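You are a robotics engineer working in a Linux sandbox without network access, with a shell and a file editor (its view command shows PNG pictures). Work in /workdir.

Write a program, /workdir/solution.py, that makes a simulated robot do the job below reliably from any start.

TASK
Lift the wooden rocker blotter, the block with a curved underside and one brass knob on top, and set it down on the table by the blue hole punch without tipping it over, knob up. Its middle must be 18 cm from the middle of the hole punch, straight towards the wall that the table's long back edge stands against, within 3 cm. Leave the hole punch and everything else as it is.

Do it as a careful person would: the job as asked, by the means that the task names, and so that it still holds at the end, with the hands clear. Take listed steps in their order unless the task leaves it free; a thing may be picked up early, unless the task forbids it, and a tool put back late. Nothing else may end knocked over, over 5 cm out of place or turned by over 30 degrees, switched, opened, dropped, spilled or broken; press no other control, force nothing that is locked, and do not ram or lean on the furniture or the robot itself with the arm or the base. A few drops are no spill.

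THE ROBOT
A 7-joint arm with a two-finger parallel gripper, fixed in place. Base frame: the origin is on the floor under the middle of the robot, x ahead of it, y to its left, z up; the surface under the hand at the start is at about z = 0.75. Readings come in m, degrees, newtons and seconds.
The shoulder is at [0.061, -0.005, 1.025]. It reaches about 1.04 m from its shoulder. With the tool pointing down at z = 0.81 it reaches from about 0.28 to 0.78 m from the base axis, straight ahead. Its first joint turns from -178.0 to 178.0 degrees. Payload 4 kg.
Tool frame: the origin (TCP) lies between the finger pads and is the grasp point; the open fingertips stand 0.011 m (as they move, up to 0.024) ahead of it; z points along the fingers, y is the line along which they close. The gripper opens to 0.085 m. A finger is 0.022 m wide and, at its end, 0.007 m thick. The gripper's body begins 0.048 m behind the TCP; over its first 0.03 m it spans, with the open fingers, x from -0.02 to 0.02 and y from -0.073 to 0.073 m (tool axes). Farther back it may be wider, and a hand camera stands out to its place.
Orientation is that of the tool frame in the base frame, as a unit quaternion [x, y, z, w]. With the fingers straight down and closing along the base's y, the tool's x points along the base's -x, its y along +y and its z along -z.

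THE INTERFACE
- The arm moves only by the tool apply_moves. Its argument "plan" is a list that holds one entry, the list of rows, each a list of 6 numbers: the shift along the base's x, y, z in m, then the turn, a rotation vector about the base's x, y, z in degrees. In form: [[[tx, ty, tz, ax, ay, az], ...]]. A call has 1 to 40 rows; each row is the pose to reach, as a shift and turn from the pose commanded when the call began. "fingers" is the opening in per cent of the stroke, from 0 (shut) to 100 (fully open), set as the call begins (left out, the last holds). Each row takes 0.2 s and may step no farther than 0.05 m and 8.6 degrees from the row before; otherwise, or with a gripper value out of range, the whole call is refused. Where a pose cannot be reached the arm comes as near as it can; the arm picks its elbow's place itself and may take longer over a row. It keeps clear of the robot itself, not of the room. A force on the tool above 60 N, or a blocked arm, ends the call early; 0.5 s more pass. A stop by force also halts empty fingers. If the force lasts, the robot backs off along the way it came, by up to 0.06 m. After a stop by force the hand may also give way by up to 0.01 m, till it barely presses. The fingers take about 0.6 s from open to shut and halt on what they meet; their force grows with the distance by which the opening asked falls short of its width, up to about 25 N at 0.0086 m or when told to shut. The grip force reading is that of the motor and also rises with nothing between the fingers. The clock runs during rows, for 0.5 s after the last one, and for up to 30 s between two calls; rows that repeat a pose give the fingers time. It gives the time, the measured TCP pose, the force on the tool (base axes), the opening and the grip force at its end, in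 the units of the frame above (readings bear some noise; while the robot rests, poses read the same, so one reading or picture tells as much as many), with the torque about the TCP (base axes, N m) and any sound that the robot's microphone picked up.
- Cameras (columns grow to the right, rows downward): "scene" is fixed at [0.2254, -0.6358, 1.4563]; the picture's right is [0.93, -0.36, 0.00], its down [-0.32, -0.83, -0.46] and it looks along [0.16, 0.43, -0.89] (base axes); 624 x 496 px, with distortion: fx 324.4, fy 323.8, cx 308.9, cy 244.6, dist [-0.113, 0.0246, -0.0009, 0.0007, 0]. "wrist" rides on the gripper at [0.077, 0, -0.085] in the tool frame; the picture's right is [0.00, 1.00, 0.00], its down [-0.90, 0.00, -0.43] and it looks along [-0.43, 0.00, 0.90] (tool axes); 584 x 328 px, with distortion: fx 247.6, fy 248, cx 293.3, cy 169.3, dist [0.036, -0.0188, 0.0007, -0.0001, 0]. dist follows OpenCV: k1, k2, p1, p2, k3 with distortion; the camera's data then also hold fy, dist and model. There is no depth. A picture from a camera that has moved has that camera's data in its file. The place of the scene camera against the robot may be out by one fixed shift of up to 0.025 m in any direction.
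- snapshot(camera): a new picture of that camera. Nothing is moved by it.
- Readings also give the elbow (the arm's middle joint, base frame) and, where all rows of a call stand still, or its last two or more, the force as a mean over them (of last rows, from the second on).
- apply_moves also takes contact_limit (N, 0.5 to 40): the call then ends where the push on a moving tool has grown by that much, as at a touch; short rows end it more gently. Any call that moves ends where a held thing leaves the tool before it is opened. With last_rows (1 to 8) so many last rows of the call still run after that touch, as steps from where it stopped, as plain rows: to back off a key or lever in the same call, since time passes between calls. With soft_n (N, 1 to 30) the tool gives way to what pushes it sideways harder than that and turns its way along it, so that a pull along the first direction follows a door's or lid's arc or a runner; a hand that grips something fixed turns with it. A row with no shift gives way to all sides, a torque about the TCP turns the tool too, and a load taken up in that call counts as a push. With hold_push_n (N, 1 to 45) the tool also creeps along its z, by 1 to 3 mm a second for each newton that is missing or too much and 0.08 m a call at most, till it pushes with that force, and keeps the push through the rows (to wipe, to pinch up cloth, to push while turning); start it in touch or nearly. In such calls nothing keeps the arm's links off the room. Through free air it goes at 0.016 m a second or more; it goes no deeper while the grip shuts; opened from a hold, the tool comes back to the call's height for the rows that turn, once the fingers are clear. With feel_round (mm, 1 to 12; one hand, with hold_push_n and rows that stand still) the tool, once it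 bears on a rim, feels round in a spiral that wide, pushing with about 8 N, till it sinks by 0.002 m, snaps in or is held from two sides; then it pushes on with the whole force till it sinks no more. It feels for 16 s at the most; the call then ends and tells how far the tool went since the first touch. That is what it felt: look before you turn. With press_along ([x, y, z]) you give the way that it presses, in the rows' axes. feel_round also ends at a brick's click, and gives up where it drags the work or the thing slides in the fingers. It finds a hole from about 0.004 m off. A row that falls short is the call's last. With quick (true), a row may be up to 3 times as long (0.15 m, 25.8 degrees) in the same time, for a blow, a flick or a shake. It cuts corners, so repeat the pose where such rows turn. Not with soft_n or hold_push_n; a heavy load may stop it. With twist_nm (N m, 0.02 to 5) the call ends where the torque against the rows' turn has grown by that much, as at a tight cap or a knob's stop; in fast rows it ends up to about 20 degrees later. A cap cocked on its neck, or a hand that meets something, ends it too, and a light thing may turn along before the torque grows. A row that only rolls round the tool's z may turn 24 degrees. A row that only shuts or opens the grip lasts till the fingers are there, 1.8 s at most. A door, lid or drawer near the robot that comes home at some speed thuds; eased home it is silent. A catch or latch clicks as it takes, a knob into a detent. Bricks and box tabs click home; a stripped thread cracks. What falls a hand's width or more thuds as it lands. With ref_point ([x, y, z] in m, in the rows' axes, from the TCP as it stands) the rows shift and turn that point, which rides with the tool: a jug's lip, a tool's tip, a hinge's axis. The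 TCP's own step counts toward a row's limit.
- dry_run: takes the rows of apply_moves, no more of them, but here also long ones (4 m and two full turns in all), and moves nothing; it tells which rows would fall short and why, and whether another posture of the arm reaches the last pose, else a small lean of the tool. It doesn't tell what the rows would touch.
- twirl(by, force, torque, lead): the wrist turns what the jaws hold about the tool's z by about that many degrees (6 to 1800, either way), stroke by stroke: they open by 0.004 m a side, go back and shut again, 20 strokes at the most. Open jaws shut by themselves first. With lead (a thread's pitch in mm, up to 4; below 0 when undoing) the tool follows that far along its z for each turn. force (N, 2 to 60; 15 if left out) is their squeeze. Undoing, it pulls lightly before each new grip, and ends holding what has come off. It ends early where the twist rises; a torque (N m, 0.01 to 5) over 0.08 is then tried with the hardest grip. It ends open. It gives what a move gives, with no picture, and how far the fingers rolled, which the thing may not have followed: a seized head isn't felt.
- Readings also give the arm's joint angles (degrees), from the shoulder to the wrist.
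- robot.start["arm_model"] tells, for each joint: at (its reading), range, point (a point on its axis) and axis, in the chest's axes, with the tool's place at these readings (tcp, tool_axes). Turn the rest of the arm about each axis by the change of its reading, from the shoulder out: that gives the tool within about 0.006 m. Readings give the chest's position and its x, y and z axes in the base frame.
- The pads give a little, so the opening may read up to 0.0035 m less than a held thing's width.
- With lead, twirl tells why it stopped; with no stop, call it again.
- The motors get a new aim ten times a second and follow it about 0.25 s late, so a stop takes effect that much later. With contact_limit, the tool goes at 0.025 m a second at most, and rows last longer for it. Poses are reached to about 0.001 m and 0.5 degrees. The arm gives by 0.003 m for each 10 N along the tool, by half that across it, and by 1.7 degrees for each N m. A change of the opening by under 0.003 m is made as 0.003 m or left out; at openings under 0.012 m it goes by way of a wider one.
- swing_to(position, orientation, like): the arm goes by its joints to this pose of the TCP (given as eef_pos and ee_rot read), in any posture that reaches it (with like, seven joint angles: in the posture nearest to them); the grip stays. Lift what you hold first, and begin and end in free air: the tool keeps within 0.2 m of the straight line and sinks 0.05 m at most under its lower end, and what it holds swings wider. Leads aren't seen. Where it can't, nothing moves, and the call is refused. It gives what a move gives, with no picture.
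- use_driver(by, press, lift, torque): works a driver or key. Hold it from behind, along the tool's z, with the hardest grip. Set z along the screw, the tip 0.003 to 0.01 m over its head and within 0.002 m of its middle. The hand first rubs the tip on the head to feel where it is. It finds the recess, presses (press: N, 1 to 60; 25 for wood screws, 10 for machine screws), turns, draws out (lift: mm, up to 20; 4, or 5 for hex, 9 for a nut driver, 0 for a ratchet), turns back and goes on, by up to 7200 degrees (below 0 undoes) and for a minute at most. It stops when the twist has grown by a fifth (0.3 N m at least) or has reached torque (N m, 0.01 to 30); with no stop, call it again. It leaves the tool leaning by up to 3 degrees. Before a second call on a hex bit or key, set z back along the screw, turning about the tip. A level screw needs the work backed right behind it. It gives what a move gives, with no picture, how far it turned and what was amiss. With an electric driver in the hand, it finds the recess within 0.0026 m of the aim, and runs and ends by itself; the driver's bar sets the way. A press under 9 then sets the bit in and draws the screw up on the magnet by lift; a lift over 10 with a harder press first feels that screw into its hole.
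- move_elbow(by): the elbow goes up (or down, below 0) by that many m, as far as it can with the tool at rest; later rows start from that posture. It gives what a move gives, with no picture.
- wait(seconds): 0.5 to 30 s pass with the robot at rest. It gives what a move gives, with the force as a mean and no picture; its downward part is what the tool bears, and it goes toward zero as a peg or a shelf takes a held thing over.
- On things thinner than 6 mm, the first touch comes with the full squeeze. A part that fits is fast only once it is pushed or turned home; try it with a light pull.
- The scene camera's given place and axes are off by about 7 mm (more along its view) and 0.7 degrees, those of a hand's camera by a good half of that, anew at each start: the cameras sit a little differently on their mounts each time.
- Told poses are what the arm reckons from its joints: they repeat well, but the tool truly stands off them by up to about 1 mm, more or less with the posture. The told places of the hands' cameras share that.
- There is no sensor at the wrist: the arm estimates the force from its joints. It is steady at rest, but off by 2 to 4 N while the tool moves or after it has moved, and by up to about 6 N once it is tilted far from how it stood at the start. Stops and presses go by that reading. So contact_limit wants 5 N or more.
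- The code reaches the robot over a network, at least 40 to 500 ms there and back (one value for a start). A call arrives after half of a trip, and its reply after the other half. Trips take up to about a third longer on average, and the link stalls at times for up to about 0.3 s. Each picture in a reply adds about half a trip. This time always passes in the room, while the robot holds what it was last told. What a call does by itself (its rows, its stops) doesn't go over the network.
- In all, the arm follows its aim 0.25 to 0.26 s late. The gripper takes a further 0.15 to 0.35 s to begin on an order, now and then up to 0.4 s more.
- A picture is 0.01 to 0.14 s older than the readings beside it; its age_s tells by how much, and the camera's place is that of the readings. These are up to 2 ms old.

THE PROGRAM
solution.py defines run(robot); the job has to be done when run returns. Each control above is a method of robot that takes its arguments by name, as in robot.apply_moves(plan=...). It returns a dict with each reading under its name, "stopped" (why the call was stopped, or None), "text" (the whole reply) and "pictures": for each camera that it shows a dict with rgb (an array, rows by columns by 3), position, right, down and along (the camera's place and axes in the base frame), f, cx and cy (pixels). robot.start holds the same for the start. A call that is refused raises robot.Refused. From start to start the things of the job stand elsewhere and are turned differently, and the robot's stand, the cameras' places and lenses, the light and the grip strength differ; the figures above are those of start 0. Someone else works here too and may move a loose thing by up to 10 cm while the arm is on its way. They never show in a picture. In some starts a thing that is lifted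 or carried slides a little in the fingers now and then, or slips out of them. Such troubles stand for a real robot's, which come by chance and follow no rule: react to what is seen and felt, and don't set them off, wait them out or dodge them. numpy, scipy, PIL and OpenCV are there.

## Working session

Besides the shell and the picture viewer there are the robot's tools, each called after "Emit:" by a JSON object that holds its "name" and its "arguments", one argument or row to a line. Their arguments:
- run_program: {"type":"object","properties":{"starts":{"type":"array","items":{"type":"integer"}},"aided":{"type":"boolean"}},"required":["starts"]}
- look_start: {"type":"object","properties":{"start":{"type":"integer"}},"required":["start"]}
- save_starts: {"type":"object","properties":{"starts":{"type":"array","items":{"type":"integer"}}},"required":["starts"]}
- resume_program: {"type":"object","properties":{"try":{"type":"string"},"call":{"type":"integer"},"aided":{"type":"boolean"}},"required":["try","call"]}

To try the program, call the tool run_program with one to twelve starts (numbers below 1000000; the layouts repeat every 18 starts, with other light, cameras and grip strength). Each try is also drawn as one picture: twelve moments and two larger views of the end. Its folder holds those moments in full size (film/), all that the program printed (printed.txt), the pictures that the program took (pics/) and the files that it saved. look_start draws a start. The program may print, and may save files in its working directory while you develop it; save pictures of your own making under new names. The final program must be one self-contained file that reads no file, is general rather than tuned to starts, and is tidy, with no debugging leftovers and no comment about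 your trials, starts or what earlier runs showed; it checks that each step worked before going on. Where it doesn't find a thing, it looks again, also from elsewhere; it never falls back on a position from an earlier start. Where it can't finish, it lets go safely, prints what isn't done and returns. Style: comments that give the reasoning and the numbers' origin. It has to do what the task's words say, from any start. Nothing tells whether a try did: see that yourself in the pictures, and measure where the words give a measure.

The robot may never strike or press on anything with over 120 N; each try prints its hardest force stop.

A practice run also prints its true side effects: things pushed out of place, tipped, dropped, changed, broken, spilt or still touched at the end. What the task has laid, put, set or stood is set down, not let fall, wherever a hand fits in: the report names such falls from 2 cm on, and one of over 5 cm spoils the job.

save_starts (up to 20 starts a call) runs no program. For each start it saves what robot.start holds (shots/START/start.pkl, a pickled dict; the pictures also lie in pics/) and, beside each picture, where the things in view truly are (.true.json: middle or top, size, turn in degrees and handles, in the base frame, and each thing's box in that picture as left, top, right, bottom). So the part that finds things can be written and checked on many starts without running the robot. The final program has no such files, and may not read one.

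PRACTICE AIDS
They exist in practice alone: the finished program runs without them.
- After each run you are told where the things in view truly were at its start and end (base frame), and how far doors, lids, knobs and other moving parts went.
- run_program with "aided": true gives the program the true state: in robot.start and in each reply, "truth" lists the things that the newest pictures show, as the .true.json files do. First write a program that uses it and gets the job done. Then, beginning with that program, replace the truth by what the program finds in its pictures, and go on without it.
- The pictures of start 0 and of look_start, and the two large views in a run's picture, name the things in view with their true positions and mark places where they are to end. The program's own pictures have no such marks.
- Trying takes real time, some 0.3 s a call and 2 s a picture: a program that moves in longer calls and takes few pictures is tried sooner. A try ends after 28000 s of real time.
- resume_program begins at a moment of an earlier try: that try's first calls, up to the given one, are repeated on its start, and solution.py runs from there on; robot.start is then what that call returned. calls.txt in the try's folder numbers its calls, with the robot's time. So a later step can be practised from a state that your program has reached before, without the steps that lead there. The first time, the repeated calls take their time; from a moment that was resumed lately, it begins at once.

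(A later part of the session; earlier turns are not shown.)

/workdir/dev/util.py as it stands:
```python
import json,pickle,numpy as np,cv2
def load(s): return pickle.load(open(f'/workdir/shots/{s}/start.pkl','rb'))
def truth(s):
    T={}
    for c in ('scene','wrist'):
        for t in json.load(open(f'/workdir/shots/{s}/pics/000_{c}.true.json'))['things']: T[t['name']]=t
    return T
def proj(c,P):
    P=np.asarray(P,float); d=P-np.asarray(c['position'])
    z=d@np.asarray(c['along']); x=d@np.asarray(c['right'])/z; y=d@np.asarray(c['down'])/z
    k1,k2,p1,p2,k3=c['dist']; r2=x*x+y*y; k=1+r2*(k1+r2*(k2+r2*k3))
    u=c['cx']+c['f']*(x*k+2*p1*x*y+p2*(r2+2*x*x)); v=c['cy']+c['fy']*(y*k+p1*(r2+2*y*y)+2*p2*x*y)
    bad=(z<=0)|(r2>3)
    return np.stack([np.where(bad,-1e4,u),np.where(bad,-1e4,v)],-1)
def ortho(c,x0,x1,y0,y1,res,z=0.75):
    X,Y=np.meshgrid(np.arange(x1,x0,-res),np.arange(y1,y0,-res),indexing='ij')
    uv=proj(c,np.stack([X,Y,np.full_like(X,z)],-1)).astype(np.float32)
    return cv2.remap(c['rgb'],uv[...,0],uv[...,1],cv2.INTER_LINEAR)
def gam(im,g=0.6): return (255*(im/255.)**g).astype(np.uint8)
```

View /workdir/dev/o.png

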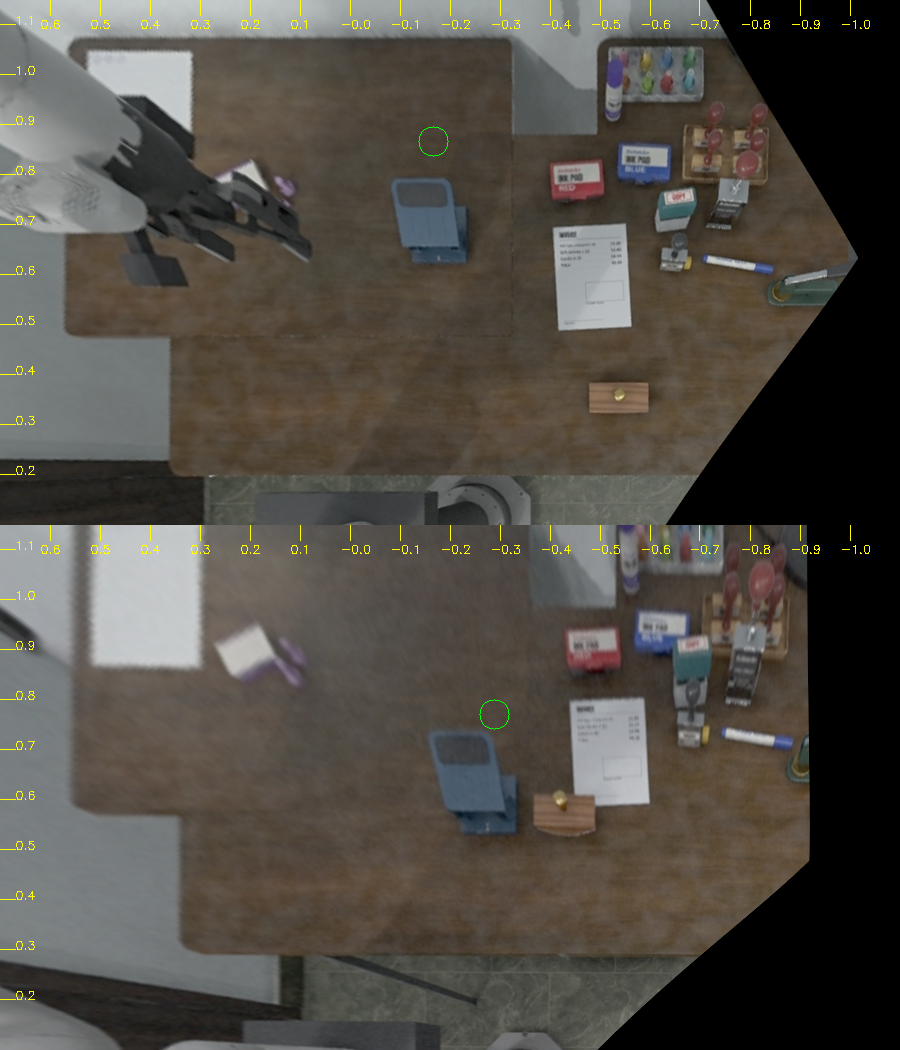

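View /workdir/dev/g.png

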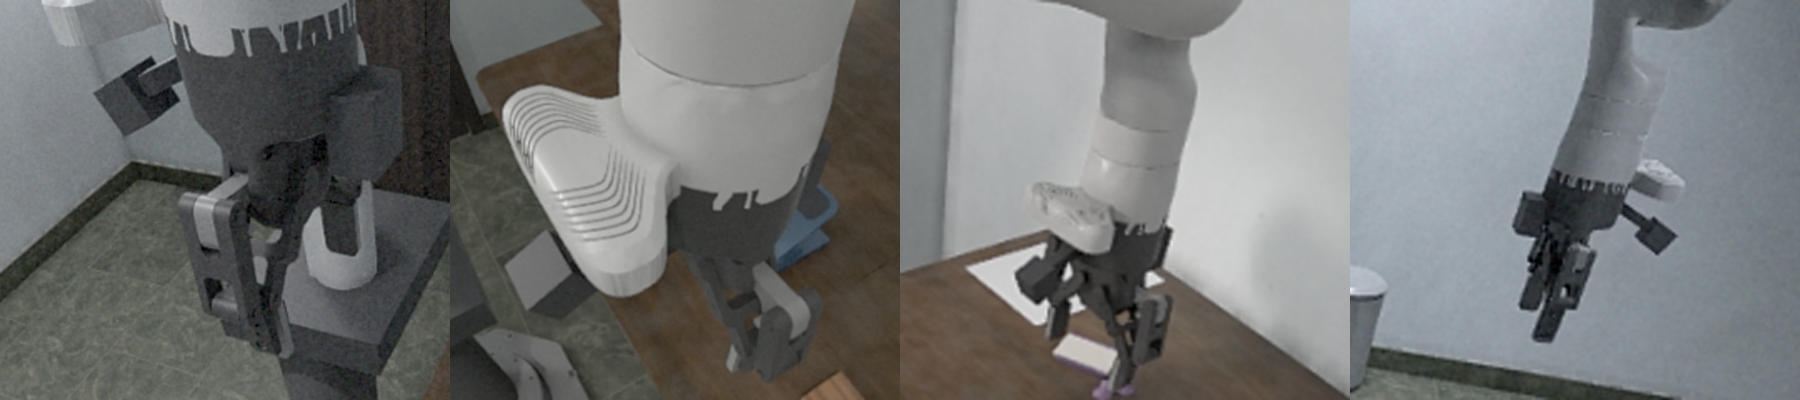

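```bash
cd /workdir; cat > solution.py <<'E'
import numpy as np, pickle
from scipy.spatial.transform import Rotation as Rot

def tool(heading, lean):
    h,l=np.radians(heading),np.radians(lean)
    f=np.array([np.cos(h),np.sin(h),0]); up=np.array([0,0,1.])
    z=f*np.sin(l)-up*np.cos(l); x=f*np.cos(l)+up*np.sin(l)
    return Rot.from_matrix(np.stack([x,np.cross(z,x),z],1))

def run(robot):
    st=robot.start; S={'r':st}
    T={t['name']:t for t in st['truth']} if isinstance(st['truth'],list) else st['truth']
    print(st['truth'])
    b=np.array(T['rocker blotter']['centre']); p=np.array(T['hole punch']['centre'])
    shots=[]
    def rows(pos,R,step=0.04):
        p0=np.array(S['r']['eef_pos']); R0=Rot.from_quat(S['r']['ee_rot'])
        d=np.array(pos)-p0; rv=(R*R0.inv()).as_rotvec(degrees=True)
        n=int(max(1,np.ceil(np.linalg.norm(d)/step),np.ceil(np.linalg.norm(rv)/8)))
        return [[*(d*k/n),*(rv*k/n)] for k in range(1,n+1)]
    def go(pos,R):
        r=robot.apply_moves(plan=[rows(pos,R)]); S['r']=r
        print('go',np.round(pos,3),r['eef_pos'],r['joint angles'],r['stopped'],list(r['pictures']),r['t'])
        shots.append(dict(r))
        return r
    r=robot.swing_to(position=[0.5,-0.2,1.08],orientation=list(tool(0,25).as_quat()),like=[-20,15,0,100,0,40,0]); S['r']=r
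    print(r['text'])
    r=robot.snapshot(camera='wrist'); print(r['text'], list(r.keys())); shots.append(dict(r))
    for lean in (0,15,20,25,30,35):
        for x in (0.72,0.76,0.8,0.84,0.87,0.9):
            r=robot.dry_run(plan=[rows([x,-0.2,0.77],tool(0,lean))])
            print(lean,x,r['text'][:200].replace('\n',' | '))
    print(r)
    def cam(target,heading,lean,dist):
        R=tool(heading,lean); a=R.apply([-0.43,0,0.903]); a2=R.apply([-0.55,0,0.835])
        go(np.array(target)-a2*dist-R.apply([0.077,0,-0.085]),R)
    cam(p,0,25,0.35); cam(p,0,25,0.25); cam(p,0,0,0.28); cam(p,-45,0,0.28); cam(p,-90,0,0.28); cam(p,-90,50,0.30)
    cam(b+[0,0,0.1],-90,25,0.25); cam(b,-90,25,0.25); cam(b,-90,0,0.2); cam(b,-45,0,0.2);cam(b,0,0,0.2); cam(b,0,-20,0.2)
    pickle.dump(shots,open('shots.pkl','wb'))
E
```

```text
(no output)
```

Emit:
{"name": "run_program", "arguments": {
  "starts": [6],
  "aided": true
}}

```text
start 6: the program ran to its end; ended at 35 s after 50 calls; force stops 0; side effects: blotter was dragged, not carried; picture: runs/002_start6/film.png
truly, at the start (base frame, m): rocker blotter middle [0.406, -0.491, 0.778], turned -90.0 degrees; table top [0.61, -0.358, 0.75], turned -90.0 degrees; hole punch lever middle [0.617, -0.093, 0.818], turned to -0.0 degrees (shut 0.0, open 32.0); hole punch middle [0.613, -0.093, 0.773], turned -90.0 degrees; star stamp middle [0.793, 0.099, 0.763], turned -70.0 degrees; rosette stamp middle [0.833, 0.091, 0.763], turned -125.0 degrees
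truly, at the end (base frame, m): rocker blotter middle [0.367, -0.534, 0.778], turned -90.0 degrees; table top [0.61, -0.358, 0.75], turned -90.0 degrees; invoice middle [0.655, -0.525, 0.75], its own corners [[0.546, -0.457, 0.75], [0.554, -0.605, 0.75], [0.764, -0.594, 0.75], [0.756, -0.446, 0.75]], 100% lying open; phrase stamp middle [0.68, -0.685, 0.794], turned -95.0 degrees; phrase stamp wheel middle [0.68, -0.689, 0.762], turned to 0.0 degrees (shut 0.0, open 270.0); pre-inked stamp top middle [0.765, -0.685, 0.796], slid to -0.0 (shut 0.0, open 0.008); pre-inked stamp middle [0.765, -0.685, 0.765], turned -82.0 degrees; felt pen middle [0.678, -0.816, 0.757], turned -10.0 degrees; numbering machine knob middle [0.775, -0.785, 0.819], slid to -0.0 (shut 0.0, open 0.015); numbering machine middle [0.775, -0.785, 0.794], turned -96.0 degrees; hole punch middle [0.613, -0.093, 0.773], turned -90.0 degrees; felt pen cap middle [0.669, -0.871, 0.758], turned -10.0 degrees; blue ink pad lid middle [0.879, -0.63, 0.764], turned to -0.0 degrees (shut 0.0, open 125.0); hinged ink pad middle [0.88, -0.63, 0.756], turned -93.0 degrees
truly, parts that move: hole punch lever turns from 0 (shut) to 32 (open) degrees: -0 at the start, -0 to -0 on the way, -0 at the end; red ink pad lid turns from 0 (shut) to 125 (open) degrees: -0 at the start, -0 to -0 on the way, -0 at the end; phrase stamp wheel turns from 0 (shut) to 270 (open) degrees: 0 at the start, 0 to 0 on the way, 0 at the end; pre-inked stamp top slides from 0 (shut) to 8 (open) mm: -0 at the start, -0 to -0 on the way, -0 at the end; numbering machine knob slides from 0 (shut) to 15 (open) mm: -0 at the start, -0 to -0 on the way, -0 at the end; blue ink pad lid turns from 0 (shut) to 125 (open) degrees: -0 at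 the start, -0 to -0 on the way, -0 at the end
 [0.0, -
25 0.72 every row is in reach
25 0.76 every row is in reach
25 0.8 every row is in reach
25 0.84 every row is in reach
25 0.87 every row is in reach
25 0.9 every row is in reach
30 0.72 every row is in reach
30 0.76 every row is in reach
30 0.8 every row is in reach
30 0.84 every row is in reach
30 0.87 every row is in reach
30 0.9 every row is in reach
35 0.72 every row is in reach
35 0.76 every row is in reach
35 0.8 every row is in reach
35 0.84 every row is in reach
35 0.87 every row is in reach
35 0.9 every row is in reach
{'stopped': None, 'text': 'every row is in reach', 'every row is in reach': '', 'truth': [{'name': 'rocker blotter', 'centre': [0.406, -0.491, 0.778], 'size': [0.116, 0.058, 0.056], 'yaw': -90.0, 'tilt': 0, 'foot_top_z': [0.75, 0.805]}, {'name': 'table', 'top': [0.61, -0.358, 0.75], 'size': [1.375, 0.71], 'yaw': -90.0}, {'name': 'hole punch lever', 'centre': [0.617, -0.093, 0.818], 'moves': 'turns', 'axis': [0.0, 1.0, 0.0], 'pivot': [0.575, -0.093, 0.791], 'now': -0.0, 'shut_open': [0.0, 32.0]}, {'name': 'hole punch', 'centre': [0.613, -0.093, 0.773], 'size': [0.11, 0.112, 0.047], 'yaw': -90.0, 'tilt': 0, 'foot_top_z': [0.75, 0.797]}], 'pictures': {}}
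go [ 0.63  -0.093  1.01 ] [0.6302, -0.0934, 1.0097] [-27.5, 24.2, -22.5, 90.3, 8.1, 42.3, 3.7] None [] 16.1
go [ 0.616 -0.093  0.911] [0.6152, -0.0934, 0.91] [-26.1, 29.7, -19.3, 102.4, 10.8, 25.0, 2.6] None [] 17.3
go [ 0.69  -0.093  0.922] [0.69, -0.0919, 0.9225] [-12.3, 51.7, -10.6, 49.0, 8.5, 79.9, 4.1] None [] 18.9
go [ 0.667 -0.147  0.922] [0.6667, -0.148, 0.9214] [-14.4, 49.2, -1.1, 53.5, 0.7, 77.4, -31.6] None [] 20.8
go [ 0.613 -0.17   0.922] [0.6141, -0.17, 0.9227] [-12.5, 42.2, 9.4, 67.4, -6.7, 70.9, -68.1] None [] 22.6
go [ 0.613 -0.023  0.947] [0.6128, -0.0227, 0.946] [36.3, 51.9, 31.2, 70.6, 25.2, 76.7, -112.3] None [] 24.6
go [ 0.406 -0.494  1.016] [0.4063, -0.4933, 1.0155] [-32.7, 29.4, 22.8, 79.9, 5.3, 53.0, -41.6] None [] 27.8
go [ 0.406 -0.494  0.916] [0.4057, -0.4941, 0.9159] [-31.8, 35.9, 23.3, 89.4, 5.2, 37.9, -44.8] None [] 29.1
go [ 0.406 -0.524  0.86 ] [0.4062, -0.5239, 0.8598] [-52.4, 52.5, 10.2, 58.7, -8.7, 69.4, -28.3] None [] 30.5
go [ 0.429 -0.514  0.86 ] [0.4284, -0.5145, 0.86] [-54.9, 53.4, -1.0, 56.4, 1.0, 70.3, 9.2] None [] 32.3
go [ 0.439 -0.491  0.86 ] [0.4393, -0.4908, 0.8599] [-57.2, 52.1, -10.8, 60.3, 9.1, 68.4, 47.1] None [] 34.1
go [ 0.465 -0.491  0.844] [0.4658, -0.4913, 0.8441] [-44.5, 70.2, -2.6, 25.7, 16.2, 98.5, 43.7] None [] 35.4
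```

```bash
cd /workdir; ls runs/002_start6 runs/002_start6/pics; grep -v "every row" runs/002_start6/printed.txt | cut -c1-260 | sed -n 2,34p; cat runs/002_start6/calls.txt | tail -14 | cut -c1-200; python3 -c "
import pickle
for r in pickle.load(open('runs/002_start6/shots.pkl','rb')):
    print(r.get('t'),r.get('eef_pos'),r.get('force'),[ (t['centre'],t['yaw']) for t in r['truth'] if t['name']=='rocker blotter'], list(r['pictures']))
"
```

```text
runs/002_start6:
calls.txt
film
film.png
pics
printed.txt
shots.pkl
solution.py

runs/002_start6/pics:
000_scene.json
000_scene.png
000_wrist.json
000_wrist.png
003_wrist.json
003_wrist.png
t: 10.2
eef_pos: [0.5002, -0.1996, 1.0804]
ee_rot: [0.976, 0.002, 0.216, -0.001]
force: [-0.9, 0.6, -2.2]
ft_torque: [0.14, -0.23, 0.07]
opening: 0.0851
gripper_force: 0.1
joint angles: [-53.5, 10.3, -24.4, 95.2, -10.2, 54.1, 34.8]
elbow: [0.0981, -0.0621, 1.439]
chest position: [0.0001, -0.0001, 1.0247]
chest axes: [[1.0, 0.0, 0.0], [0.0, 1.0, 0.0], [0.0, 0.0, 1.0]]
taken ['stopped', 'text', 'taken', 'truth', 'pictures']
0 0.8 would fall short: row 11 (row 11: joint 4 at its end (1 is at the shoulder); short by 0.034 m and 2.0 degrees; no clear posture reaches the last pose from here; it does with the tool turned by [0.0, -
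0 0.84 would fall short: row 11, 12 (row 11: joint 4 at its end (1 is at the shoulder); short by 0.038 m and 2.0 degrees; no clear posture reaches the last pose from here; it does with the tool turned by [0.
0 0.87 would fall short: row 11, 12, 13 (row 11: joint 4 at its end (1 is at the shoulder); short by 0.032 m and 2.0 degrees; no clear posture reaches the last pose from here; it does with the tool turned by
0 0.9 would fall short: row 10, 11, 12, 13 (row 10: joint 4 at its end (1 is at the shoulder); short by 0.019 m and 1.0 degrees; no clear posture reaches the last pose from here)
15 0.87 would fall short: row 13 (row 13: joint 4 at its end (1 is at the shoulder); short by 0.026 m and 1.0 degrees; no clear posture reaches the last pose from here; it does with the tool turned by [0.0, -
15 0.9 would fall short: row 12, 13 (row 12: joint 4 at its end (1 is at the shoulder); short by 0.021 m and 1.0 degrees; no clear posture reaches the last pose from here; it does with the tool turned by [0.
20 0.9 would fall short: row 13 (row 13: joint 4 at its end (1 is at the shoulder); short by 0.031 m and 1.0 degrees; no clear posture reaches the last pose from here; it does with the tool turned by [0.0, -
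go [ 0.63  -0.093  1.01 ] [0.6302, -0.0934, 1.0097] [-27.5, 24.2, -22.5, 90.3, 8.1, 42.3, 3.7] None [] 16.1
go [ 0.616 -0.093  0.911] [0.6152, -0.0934, 0.91] [-26.1, 29.7, -19.3, 102.4, 10.8, 25.0, 2.6] None [] 17.3
go [ 0.69  -0.093  0.922] [0.69, -0.0919, 0.9225] [-12.3, 51.7, -10.6, 49.0, 8.5, 79.9, 4.1] None [] 18.9
go [ 0.667 -0.147  0.922] [0.6667, -0.148, 0.9214] [-14.4, 49.2, -1.1, 53.5, 0.7, 77.4, -31.6] None [] 20.8
go [ 0.613 -0.17   0.922] [0.6141, -0.17, 0.9227] [-12.5, 42.2, 9.4, 67.4, -6.7, 70.9, -68.1] None [] 22.6
go [ 0.613 -0.023  0.947] [0.6128, -0.0227, 0.946] [36.3, 51.9, 31.2, 70.6, 25.2, 76.7, -112.3] None [] 24.6
go [ 0.406 -0.494  1.016] [0.4063, -0.4933, 1.0155] [-32.7, 29.4, 22.8, 79.9, 5.3, 53.0, -41.6] None [] 27.8
go [ 0.406 -0.494  0.916] [0.4057, -0.4941, 0.9159] [-31.8, 35.9, 23.3, 89.4, 5.2, 37.9, -44.8] None [] 29.1
go [ 0.406 -0.524  0.86 ] [0.4062, -0.5239, 0.8598] [-52.4, 52.5, 10.2, 58.7, -8.7, 69.4, -28.3] None [] 30.5
go [ 0.429 -0.514  0.86 ] [0.4284, -0.5145, 0.86] [-54.9, 53.4, -1.0, 56.4, 1.0, 70.3, 9.2] None [] 32.3
go [ 0.439 -0.491  0.86 ] [0.4393, -0.4908, 0.8599] [-57.2, 52.1, -10.8, 60.3, 9.1, 68.4, 47.1] None [] 34.1
go [ 0.465 -0.491  0.844] [0.4658, -0.4913, 0.8441] [-44.5, 70.2, -2.6, 25.7, 16.2, 98.5, 43.7] None [] 35.4
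37 14.3 s dry_run
38 14.5 s dry_run
39 16.1 s apply_moves
40 17.3 s apply_moves
41 18.9 s apply_moves
42 20.8 s apply_moves
43 22.6 s apply_moves
44 24.6 s apply_moves
45 27.8 s apply_moves
46 29.1 s apply_moves
47 30.5 s apply_moves
48 32.3 s apply_moves
49 34.1 s apply_moves
50 35.4 s apply_moves
None None None [([0.406, -0.491, 0.778], -90.0)] ['wrist']
16.1 [0.6302, -0.0934, 1.0097] [-1.0, -1.2, -0.5] [([0.406, -0.491, 0.778], -90.0)] []
17.3 [0.6152, -0.0934, 0.91] [-1.8, -0.5, 0.5] [([0.406, -0.491, 0.778], -90.0)] []
18.9 [0.69, -0.0919, 0.9225] [0.1, 0.7, -0.6] [([0.406, -0.491, 0.778], -90.0)] []
20.8 [0.6667, -0.148, 0.9214] [1.0, -0.1, -0.1] [([0.406, -0.491, 0.778], -90.0)] []
22.6 [0.6141, -0.17, 0.9227] [1.1, 0.9, 0.4] [([0.406, -0.491, 0.778], -90.0)] []
24.6 [0.6128, -0.0227, 0.946] [0.6, 1.7, -1.9] [([0.406, -0.491, 0.778], -90.0)] []
27.8 [0.4063, -0.4933, 1.0155] [1.8, 1.1, -1.6] [([0.406, -0.491, 0.778], -90.0)] []
29.1 [0.4057, -0.4941, 0.9159] [0.2, 1.5, -1.6] [([0.406, -0.491, 0.778], -90.0)] []
30.5 [0.4062, -0.5239, 0.8598] [0.4, -1.9, 1.3] [([0.404, -0.494, 0.778], -90.0)] []
32.3 [0.4284, -0.5145, 0.86] [0.5, 0.9, 0.3] [([0.367, -0.534, 0.778], -90.0)] []
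34.1 [0.4393, -0.4908, 0.8599] [0.2, 0.6, -0.7] [([0.367, -0.534, 0.778], -90.0)] []
35.4 [0.4658, -0.4913, 0.8441] [0.8, 1.4, 0.5] [([0.367, -0.534, 0.778], -90.0)] []
```

View /workdir/runs/002_start6/film.png

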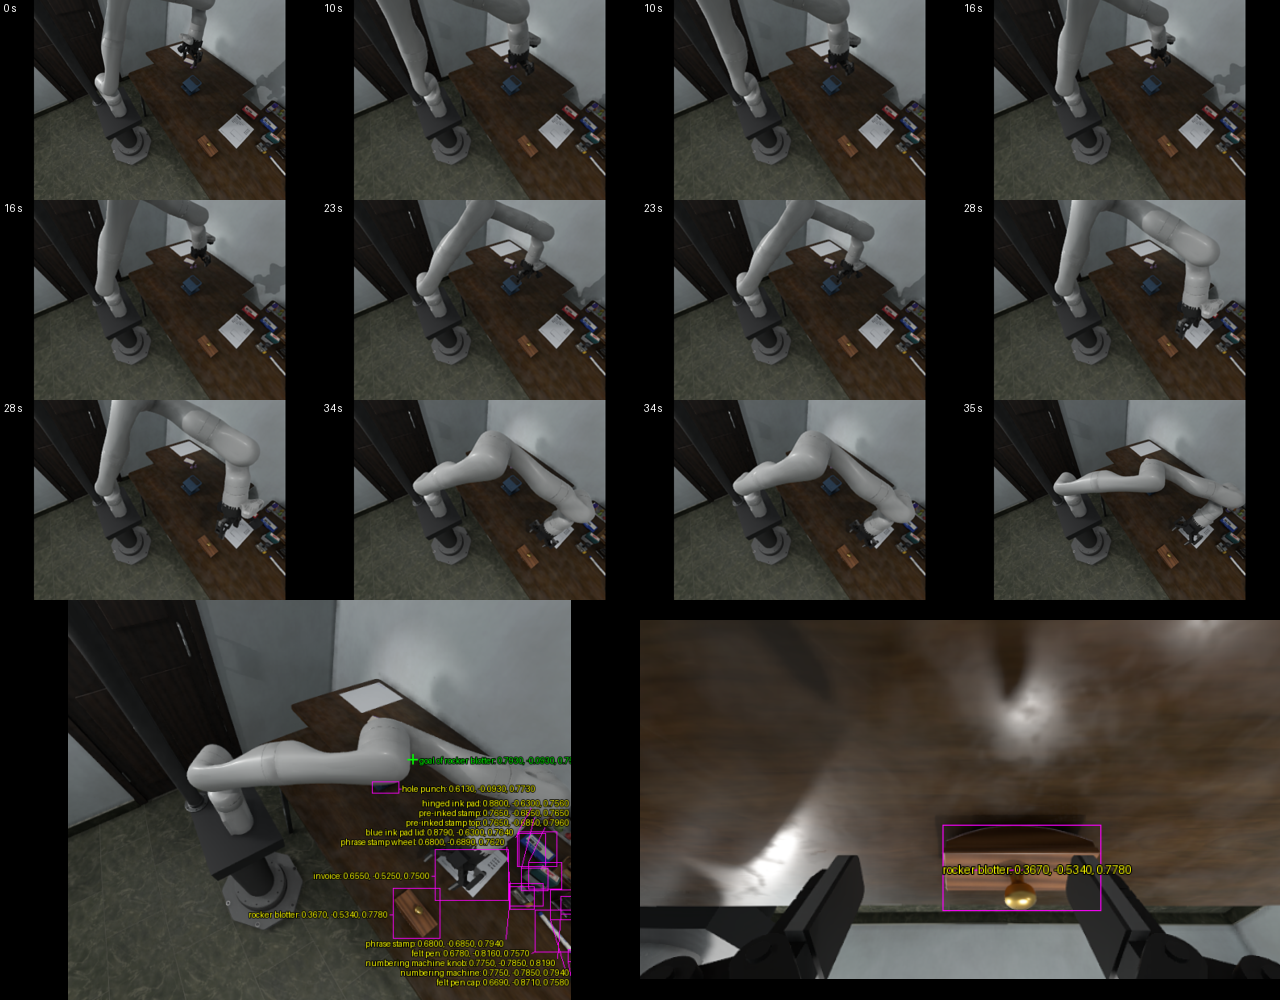

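```bash
cd /workdir; python3 - <<'E'
s=open('solution.py').read()
a=s.index("    for lean in (0,15"); b=s.index("    def cam(")
s=s[:a]+s[b:]
s=s.replace("        shots.append(dict(r))\n        return r","        q=robot.snapshot(camera='wrist'); shots.append(dict(r,pictures=q['pictures'],truth=q['truth']))\n        return r")
s=s.replace("    print(st['truth'])\n","").replace("    print(r['text'])\n","")
s=s.replace("        print('go'","        0 and print('go'")
s=s.replace("cam(b,0,-20,0.2)","cam(b,0,0,0.3); cam(b,-90,0,0.3)")
open('solution.py','w').write(s)
E
```

```text
(no output)
```

Emit:
{"name": "run_program", "arguments": {
  "starts": [10],
  "aided": true
}}

```text
start 10: the program ran to its end; ended at 42 s after 28 calls; force stops 0; side effects: none; picture: runs/003_start10/film.png
truly, at the start (base frame, m): rocker blotter middle [0.354, -0.527, 0.778], turned -90.0 degrees; table top [0.56, -0.308, 0.75], turned -90.0 degrees; hole punch lever middle [0.69, -0.167, 0.818], turned to -0.0 degrees (shut 0.0, open 32.0); hole punch middle [0.687, -0.167, 0.773], turned -90.0 degrees
truly, at the end (base frame, m): rocker blotter middle [0.354, -0.527, 0.778], turned -90.0 degrees; table top [0.56, -0.308, 0.75], turned -90.0 degrees; phrase stamp middle [0.63, -0.635, 0.794], turned -95.0 degrees; phrase stamp wheel middle [0.63, -0.639, 0.762], turned to 0.0 degrees (shut 0.0, open 270.0); invoice middle [0.605, -0.475, 0.75], its own corners [[0.496, -0.407, 0.75], [0.504, -0.554, 0.75], [0.714, -0.544, 0.75], [0.706, -0.396, 0.75]], 100% lying open; felt pen middle [0.628, -0.766, 0.757], turned -10.0 degrees; pre-inked stamp top middle [0.715, -0.635, 0.796], slid to -0.0 (shut 0.0, open 0.008); pre-inked stamp middle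 [0.715, -0.635, 0.765], turned -82.0 degrees; numbering machine knob middle [0.725, -0.735, 0.819], slid to -0.0 (shut 0.0, open 0.015); numbering machine middle [0.725, -0.735, 0.794], turned -96.0 degrees
truly, parts that move: hole punch lever turns from 0 (shut) to 32 (open) degrees: -0 at the start, -0 to -0 on the way, -0 at the end; red ink pad lid turns from 0 (shut) to 125 (open) degrees: -0 at the start, -0 to -0 on the way, -0 at the end; blue ink pad lid turns from 0 (shut) to 125 (open) degrees: -0 at the start, -0 to -0 on the way, -0 at the end; pre-inked stamp top slides from 0 (shut) to 8 (open) mm: -0 at the start, -0 to -0 on the way, -0 at the end; phrase stamp wheel turns from 0 (shut) to 270 (open) degrees: 0 at the start, 0 to 0 on the way, 0 at the end; seal press die slides from 0 (shut) to 4 (open) mm: -0 at the start, -0 to -0 on the way, -0 at the end; numbering machine knob slides from 0 (shut) to 15 (open) mm: -0 at the start, -0 to -0 on the way, -0 at the end; seal press lever turns from 0 (shut) to 31 (open) degrees: -0 at the start, -0 to -0 on the way, -0 at the end
taken ['stopped', 'text', 'taken', 'truth', 'pictures']
```

```bash
cd /workdir/dev; cat > b.py <<'E'
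from util import *
S=pickle.load(open('../runs/003_start10/shots.pkl','rb'))
ims=[s['pictures']['wrist']['rgb'][:,:,::-1].copy() for s in S][:12]
for i,m in enumerate(ims): cv2.putText(m,str(i),(5,25),0,0.9,(0,255,255),2)
cv2.imwrite('o.png',np.vstack([np.hstack(ims[i*3:i*3+3]) for i in range(4)]))
E
python3 b.py
```

```text
(no output)
```

View /workdir/dev/o.png

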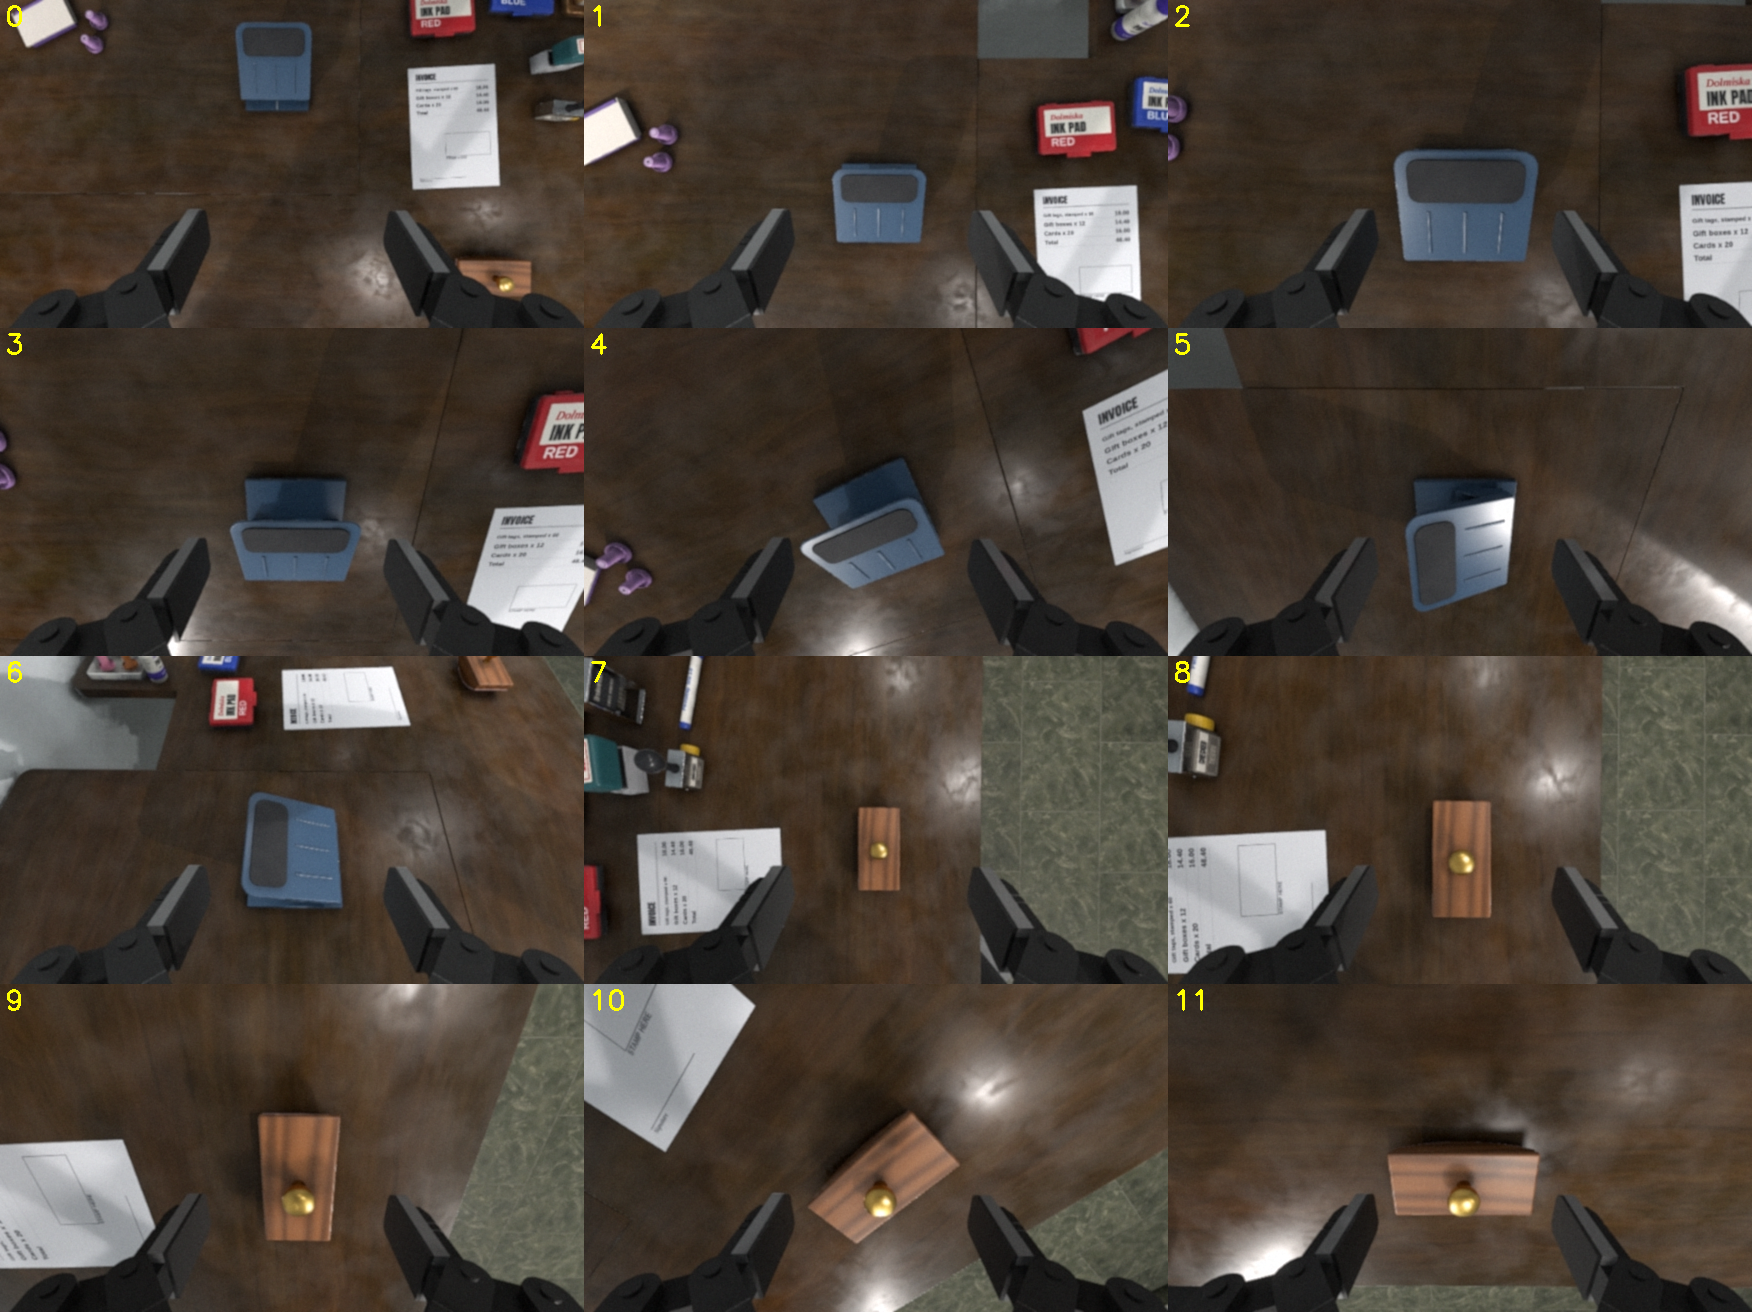

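```bash
cd /workdir/dev; cat > c.py <<'E'
from util import *
S=pickle.load(open('../runs/003_start10/shots.pkl','rb'))
C=[s['pictures']['wrist'] for s in S]
def ray(c,uv):
    K=np.array([[c['f'],0,c['cx']],[0,c['fy'],c['cy']],[0,0,1]])
    x,y=cv2.undistortPoints(np.array([[uv]],float),K,np.array(c['dist'],float))[0,0]
    d=c['along']+x*c['right']+y*c['down']; return d/np.linalg.norm(d)
def tri(obs):
    A=np.zeros((3,3));b=np.zeros(3)
    for i,(u,v) in obs.items():
        d=ray(C[i],(u-584*(i%3),v-328*(i//3))); M=np.eye(3)-np.outer(d,d); A+=M;b+=M@C[i]['position']
    P=np.linalg.solve(A,b)
    return P,[np.round(proj(C[i],P)-(u-584*(i%3),v-328*(i//3)),1).tolist() for i,(u,v) in obs.items()]
p=np.array([0.687,-0.167,0.75]); b=np.array([0.354,-0.527,0.75])
for n,o,obs in [('lever rear +y',p,{0:(241,100),1:(837,241),2:(1404,260),3:(245,580),4:(855,588),5:(1507,583),6:(342,905)}),
 ('lever rear -y',p,{0:(310,100),1:(921,241),2:(1526,260),3:(346,580),4:(944,553),5:(1514,498),6:(333,808)}),
 ('lever front +y',p,{0:(236,22),1:(832,169),2:(1393,149),3:(229,520),4:(798,541),5:(1413,614),6:(240,897)}),
 ('lever front -y',p,{0:(312,22),1:(927,169),2:(1539,149),3:(362,520),4:(917,494),5:(1404,517),6:(249,790)}),
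 ('base front -y',p,{3:(346,479),4:(906,458),5:(1414,479)}),
 ('b1',b,{7:(858,807),8:(1433,801),9:(259,1113),10:(908,1112),11:(1539,1152)}),
 ('b2',b,{7:(899,807),8:(1490,801),9:(340,1115),10:(959,1164),11:(1532,1214)}),
 ('b3',b,{7:(858,890),8:(1433,916),9:(267,1240),10:(808,1206),11:(1388,1153)}),
 ('knob',b,{7:(878,851),8:(1461,862),9:(297,1203),10:(880,1203),11:(1464,1202)}),
 ]:
    P,e=tri(obs); print(n,np.round(P-o,4),e)
for i in (8,9): print(C[i]['position'])
ims=[]
for i,bx in ((11,(200,130,400,260)),(9,(220,120,380,270)),(5,(200,130,400,300))):
    im=C[i]['rgb'][bx[1]:bx[3],bx[0]:bx[2],::-1]; k=400/im.shape[0]; ims.append(cv2.resize(gam(im),None,fx=k,fy=k,interpolation=cv2.INTER_CUBIC)[:400])
cv2.imwrite('o.png',np.hstack(ims))
# hand side views: rectify onto the tool's x-z plane
out=[]
for s in (2,4,0,10,6,9):
    d=load(s); c=d['pictures']['scene']; e=np.array(d['eef_pos'])
    X,Z=np.meshgrid(np.arange(-0.13,0.13,0.001),np.arange(0.3,-0.05,-0.001))
    uv=proj(c,np.stack([e[0]+X,e[1]+0*X,e[2]+Z],-1)).astype(np.float32)
    o=gam(cv2.remap(c['rgb'],uv[...,0],uv[...,1],cv2.INTER_CUBIC))[:,:,::-1].copy()
    for x in (30,80,130,180,230): o[::4,x]=(0,255,255)
    for z in range(0,350,50): o[z,::4]=(0,255,255)
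    out.append(o)
cv2.imwrite('g.png',np.hstack(out))
E
python3 c.py
```

```text
lever rear +y [-0.0484  0.0526  0.0442] [[-0.9, 0.8], [-0.3, 1.8], [0.3, 2.0], [0.1, 0.1], [-2.3, 0.4], [-2.1, -1.8], [-2.1, -2.5]]
lever rear -y [-0.0467 -0.0566  0.0469] [[-1.1, -0.7], [-0.7, 1.3], [-0.1, 1.5], [-0.8, 0.7], [1.0, 0.8], [-2.1, -3.6], [-1.1, -0.2]]
lever front +y [0.0488 0.0509 0.0853] [[-1.5, 1.4], [0.5, -0.2], [1.0, 2.5], [0.1, 0.0], [-4.1, 2.9], [-1.1, -3.2], [-2.2, -2.9]]
lever front -y [ 0.0482 -0.0564  0.0867] [[-1.3, 1.3], [-0.7, 0.5], [1.0, 3.4], [2.8, 1.7], [-2.7, -1.2], [-3.3, -1.1], [-1.2, -0.4]]
base front -y [ 0.053  -0.0577  0.0056] [[0.5, 2.2], [-2.6, -0.3], [-0.8, -1.7]]
b1 [ 0.0267 -0.0592  0.0205] [[-0.6, 0.7], [-0.0, -0.1], [-1.0, -0.6], [2.1, -1.3], [-1.9, 1.5]]
b2 [-0.0314 -0.0594  0.0236] [[-0.8, 0.4], [-0.0, -0.6], [-0.6, -1.5], [1.2, -0.4], [-2.2, 1.5]]
b3 [0.0264 0.0576 0.0231] [[-0.5, 0.0], [0.1, 0.2], [-0.9, -2.4], [-0.4, -0.0], [-1.5, 2.7]]
knob [-0.0016 -0.0007  0.047 ] [[-0.7, -0.3], [-0.2, 0.0], [0.1, -1.7], [-0.3, -0.2], [-1.7, 2.1]]
[ 0.3535 -0.5627  1.0246]
[ 0.3536 -0.6373  0.9442]
```

View /workdir/dev/o.png

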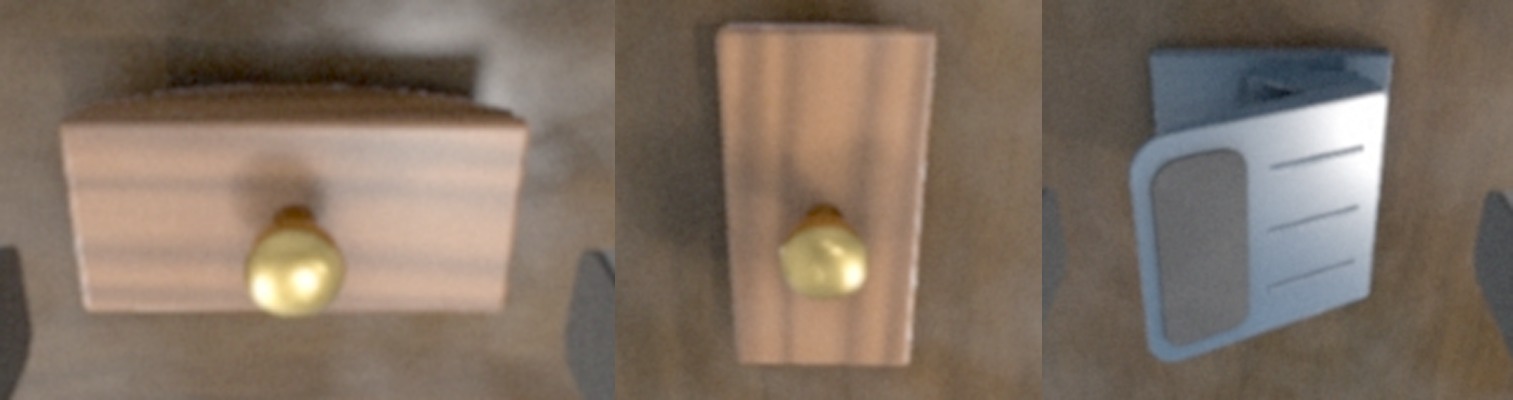

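View /workdir/dev/g.png

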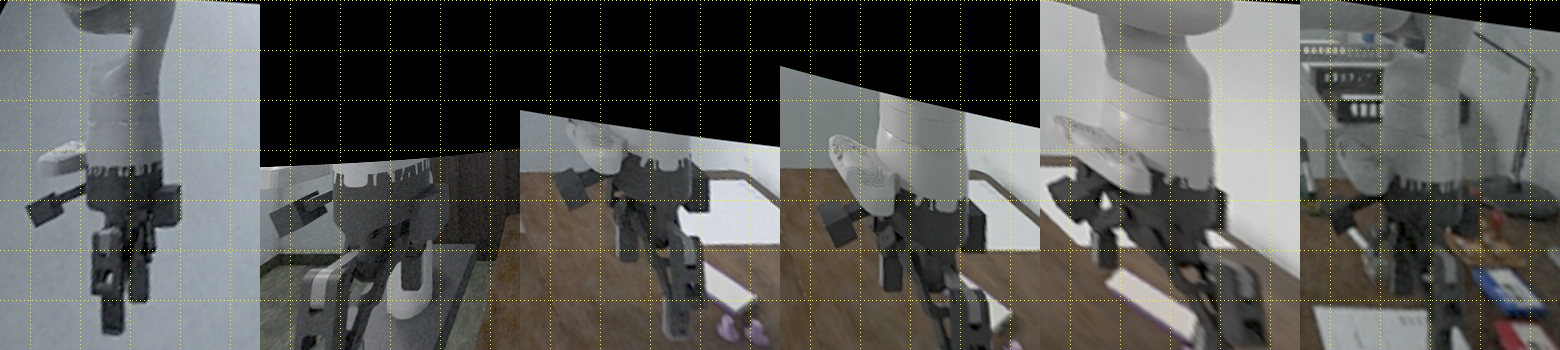

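```bash
cd /workdir; cat > solution.py <<'E'
import numpy as np, pickle
from scipy.spatial.transform import Rotation as Rot
UP=np.array([0,0,1.])
def tool(heading, lean):
    h,l=np.radians(heading),np.radians(lean)
    f=np.array([np.cos(h),np.sin(h),0])
    z=f*np.sin(l)-UP*np.cos(l); x=f*np.cos(l)+UP*np.sin(l)
    return Rot.from_matrix(np.stack([x,np.cross(z,x),z],1))

def run(robot):
    S={'r':robot.start}; shots=[]; T={}
    def upd(r):
        for t in r['truth']: T[t['name']]=t
    def brief(): return [(n[:6],T[n]['centre'],T[n]['yaw'],T[n]['tilt']) for n in ('rocker blotter','hole punch') if n in T]
    def rows(way,step):
        p0=np.array(S['r']['eef_pos']); R0=Rot.from_quat(S['r']['ee_rot']); out=[]; p,R=p0,R0
        for q,Q in way:
            d=np.array(q)-p; rv=(Q*R.inv()).as_rotvec()
            n=int(max(1,np.ceil(np.linalg.norm(d)/step),np.ceil(np.degrees(np.linalg.norm(rv))/7)))
            for k in range(1,n+1): out.append([*(p+d*k/n-p0),*(Rot.from_rotvec(rv*k/n)*R*R0.inv()).as_rotvec(degrees=True)])
            p,R=np.array(q),Q
        return out
    def go(tag,way,step=0.04,**k):
        r=robot.apply_moves(plan=[rows(way,step)],**k); S['r']=r; upd(r)
        print(tag,r['t'],r['eef_pos'],r['opening'],r['gripper_force'],r['force'],r['stopped'],brief())
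        return r
    def snap(tag,cam='wrist'):
        q=robot.snapshot(camera=cam); upd(q); shots.append(dict(tag=tag,cam=q['pictures'][cam],truth=dict(T),pos=S['r']['eef_pos'],rot=S['r']['ee_rot'],opening=S['r']['opening']))
    def view(c,h,l):
        R=tool(h,l); return (np.array(c)-R.apply([0.077,0,-0.085]),R)
    upd(robot.start)
    p,R=view([0.42,-0.08,1.28],0,35)
    S['r']=robot.swing_to(position=list(p),orientation=list(R.as_quat()),like=[-10,0,0,90,0,55,0]); print(S['r']['t'],S['r']['joint angles'])
    snap('s0')
    go('s1',[view([0.42,-0.24,1.28],0,35)]); snap('s1')
    go('s2',[view([0.42,-0.40,1.28],0,35)]); snap('s2')
    B=lambda: np.array(T['rocker blotter']['centre']); P=lambda: np.array(T['hole punch']['centre'])
    for attempt in range(4):
        g=P()+[0.18,0,0]; g[2]=0.78
        hg=np.degrees(np.arctan2(g[1],g[0]-0.06))
        for lean in (10,15,20,25,30,35):
            if np.linalg.norm(g+0.04*UP-tool(hg,lean).apply([0,0,0.3095])-[0.06,0,1.025])<0.715: break
        hb=(T['rocker blotter']['yaw']+180)%180-180
        R=tool(hb,lean)
        go('high',[([*B()[:2],0.95],R)],fingers=100); snap('high')
        while True:
            b=B(); b[2]=0.78; hb=(T['rocker blotter']['yaw']+180)%180-180; R=tool(hb,lean)
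            go('hover',[(b+0.065*UP,R)],0.03); snap('hover')
            if np.linalg.norm((B()-b)[:2])<0.002: break
        go('down',[(b,R)],0.005,contact_limit=8); snap('down')
        if np.linalg.norm((B()-b)[:2])>0.004:
            go('up',[(b+0.065*UP,R)]); continue
        go('shut',[(b,R)],fingers=0)
        r=go('lift',[(b+0.04*UP,R)],0.01); snap('held'); snap('scene','scene')
        if r['opening']>0.045:
            c=P(); a0=np.arctan2(*(b-c)[[1,0]]); d=np.linalg.norm((b-c)[:2])
            if a0>0: a0-=2*np.pi
            a0=min(0,a0+np.arccos(min(1,0.18/d)))
            pts=[b[:2]]+[c[:2]+0.18*np.array([np.cos(a),np.sin(a)]) for a in np.linspace(a0,0,8)]
            L=np.cumsum([0]+[np.linalg.norm(u-v) for u,v in zip(pts,pts[1:])])
            way=[([*q,0.82],tool(hb+(hg-hb)*l/L[-1],lean)) for q,l in zip(pts,L)][1:]
            r=go('carry1',way[:3],0.025); snap('held')
            if r['opening']>0.045: r=go('carry2',way[3:],0.025); snap('held'); snap('scene','scene')
        if r['opening']<0.045:
            print('LOST',r['text']); go('up',[(np.array(r['eef_pos'])+0.1*UP,Rot.from_quat(r['ee_rot']))],fingers=100); snap('lost'); continue
        R=tool(hg,lean)
        r=go('set',[(g+0.015*UP,R)],0.005,contact_limit=8)
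        if not r['stopped']: r=go('set',[(g-0.004*UP,R)],0.002,contact_limit=6)
        print(r['text'].split('\n')[:2])
        e=np.array(r['eef_pos'])
        go('open',[(e,R)],fingers=100)
        go('back',[(e-R.apply([0,0,0.12]),R)],0.02)
        go('check',[view([*(P()[:2]+[0.06,0]),1.12],0,25)]); snap('check')
        err=(B()-P())[:2]-[0.18,0]; print('ERR',err)
        if np.linalg.norm(err)<0.015: break
    pickle.dump(shots,open('shots.pkl','wb'))
E
```

```text
(no output)
```

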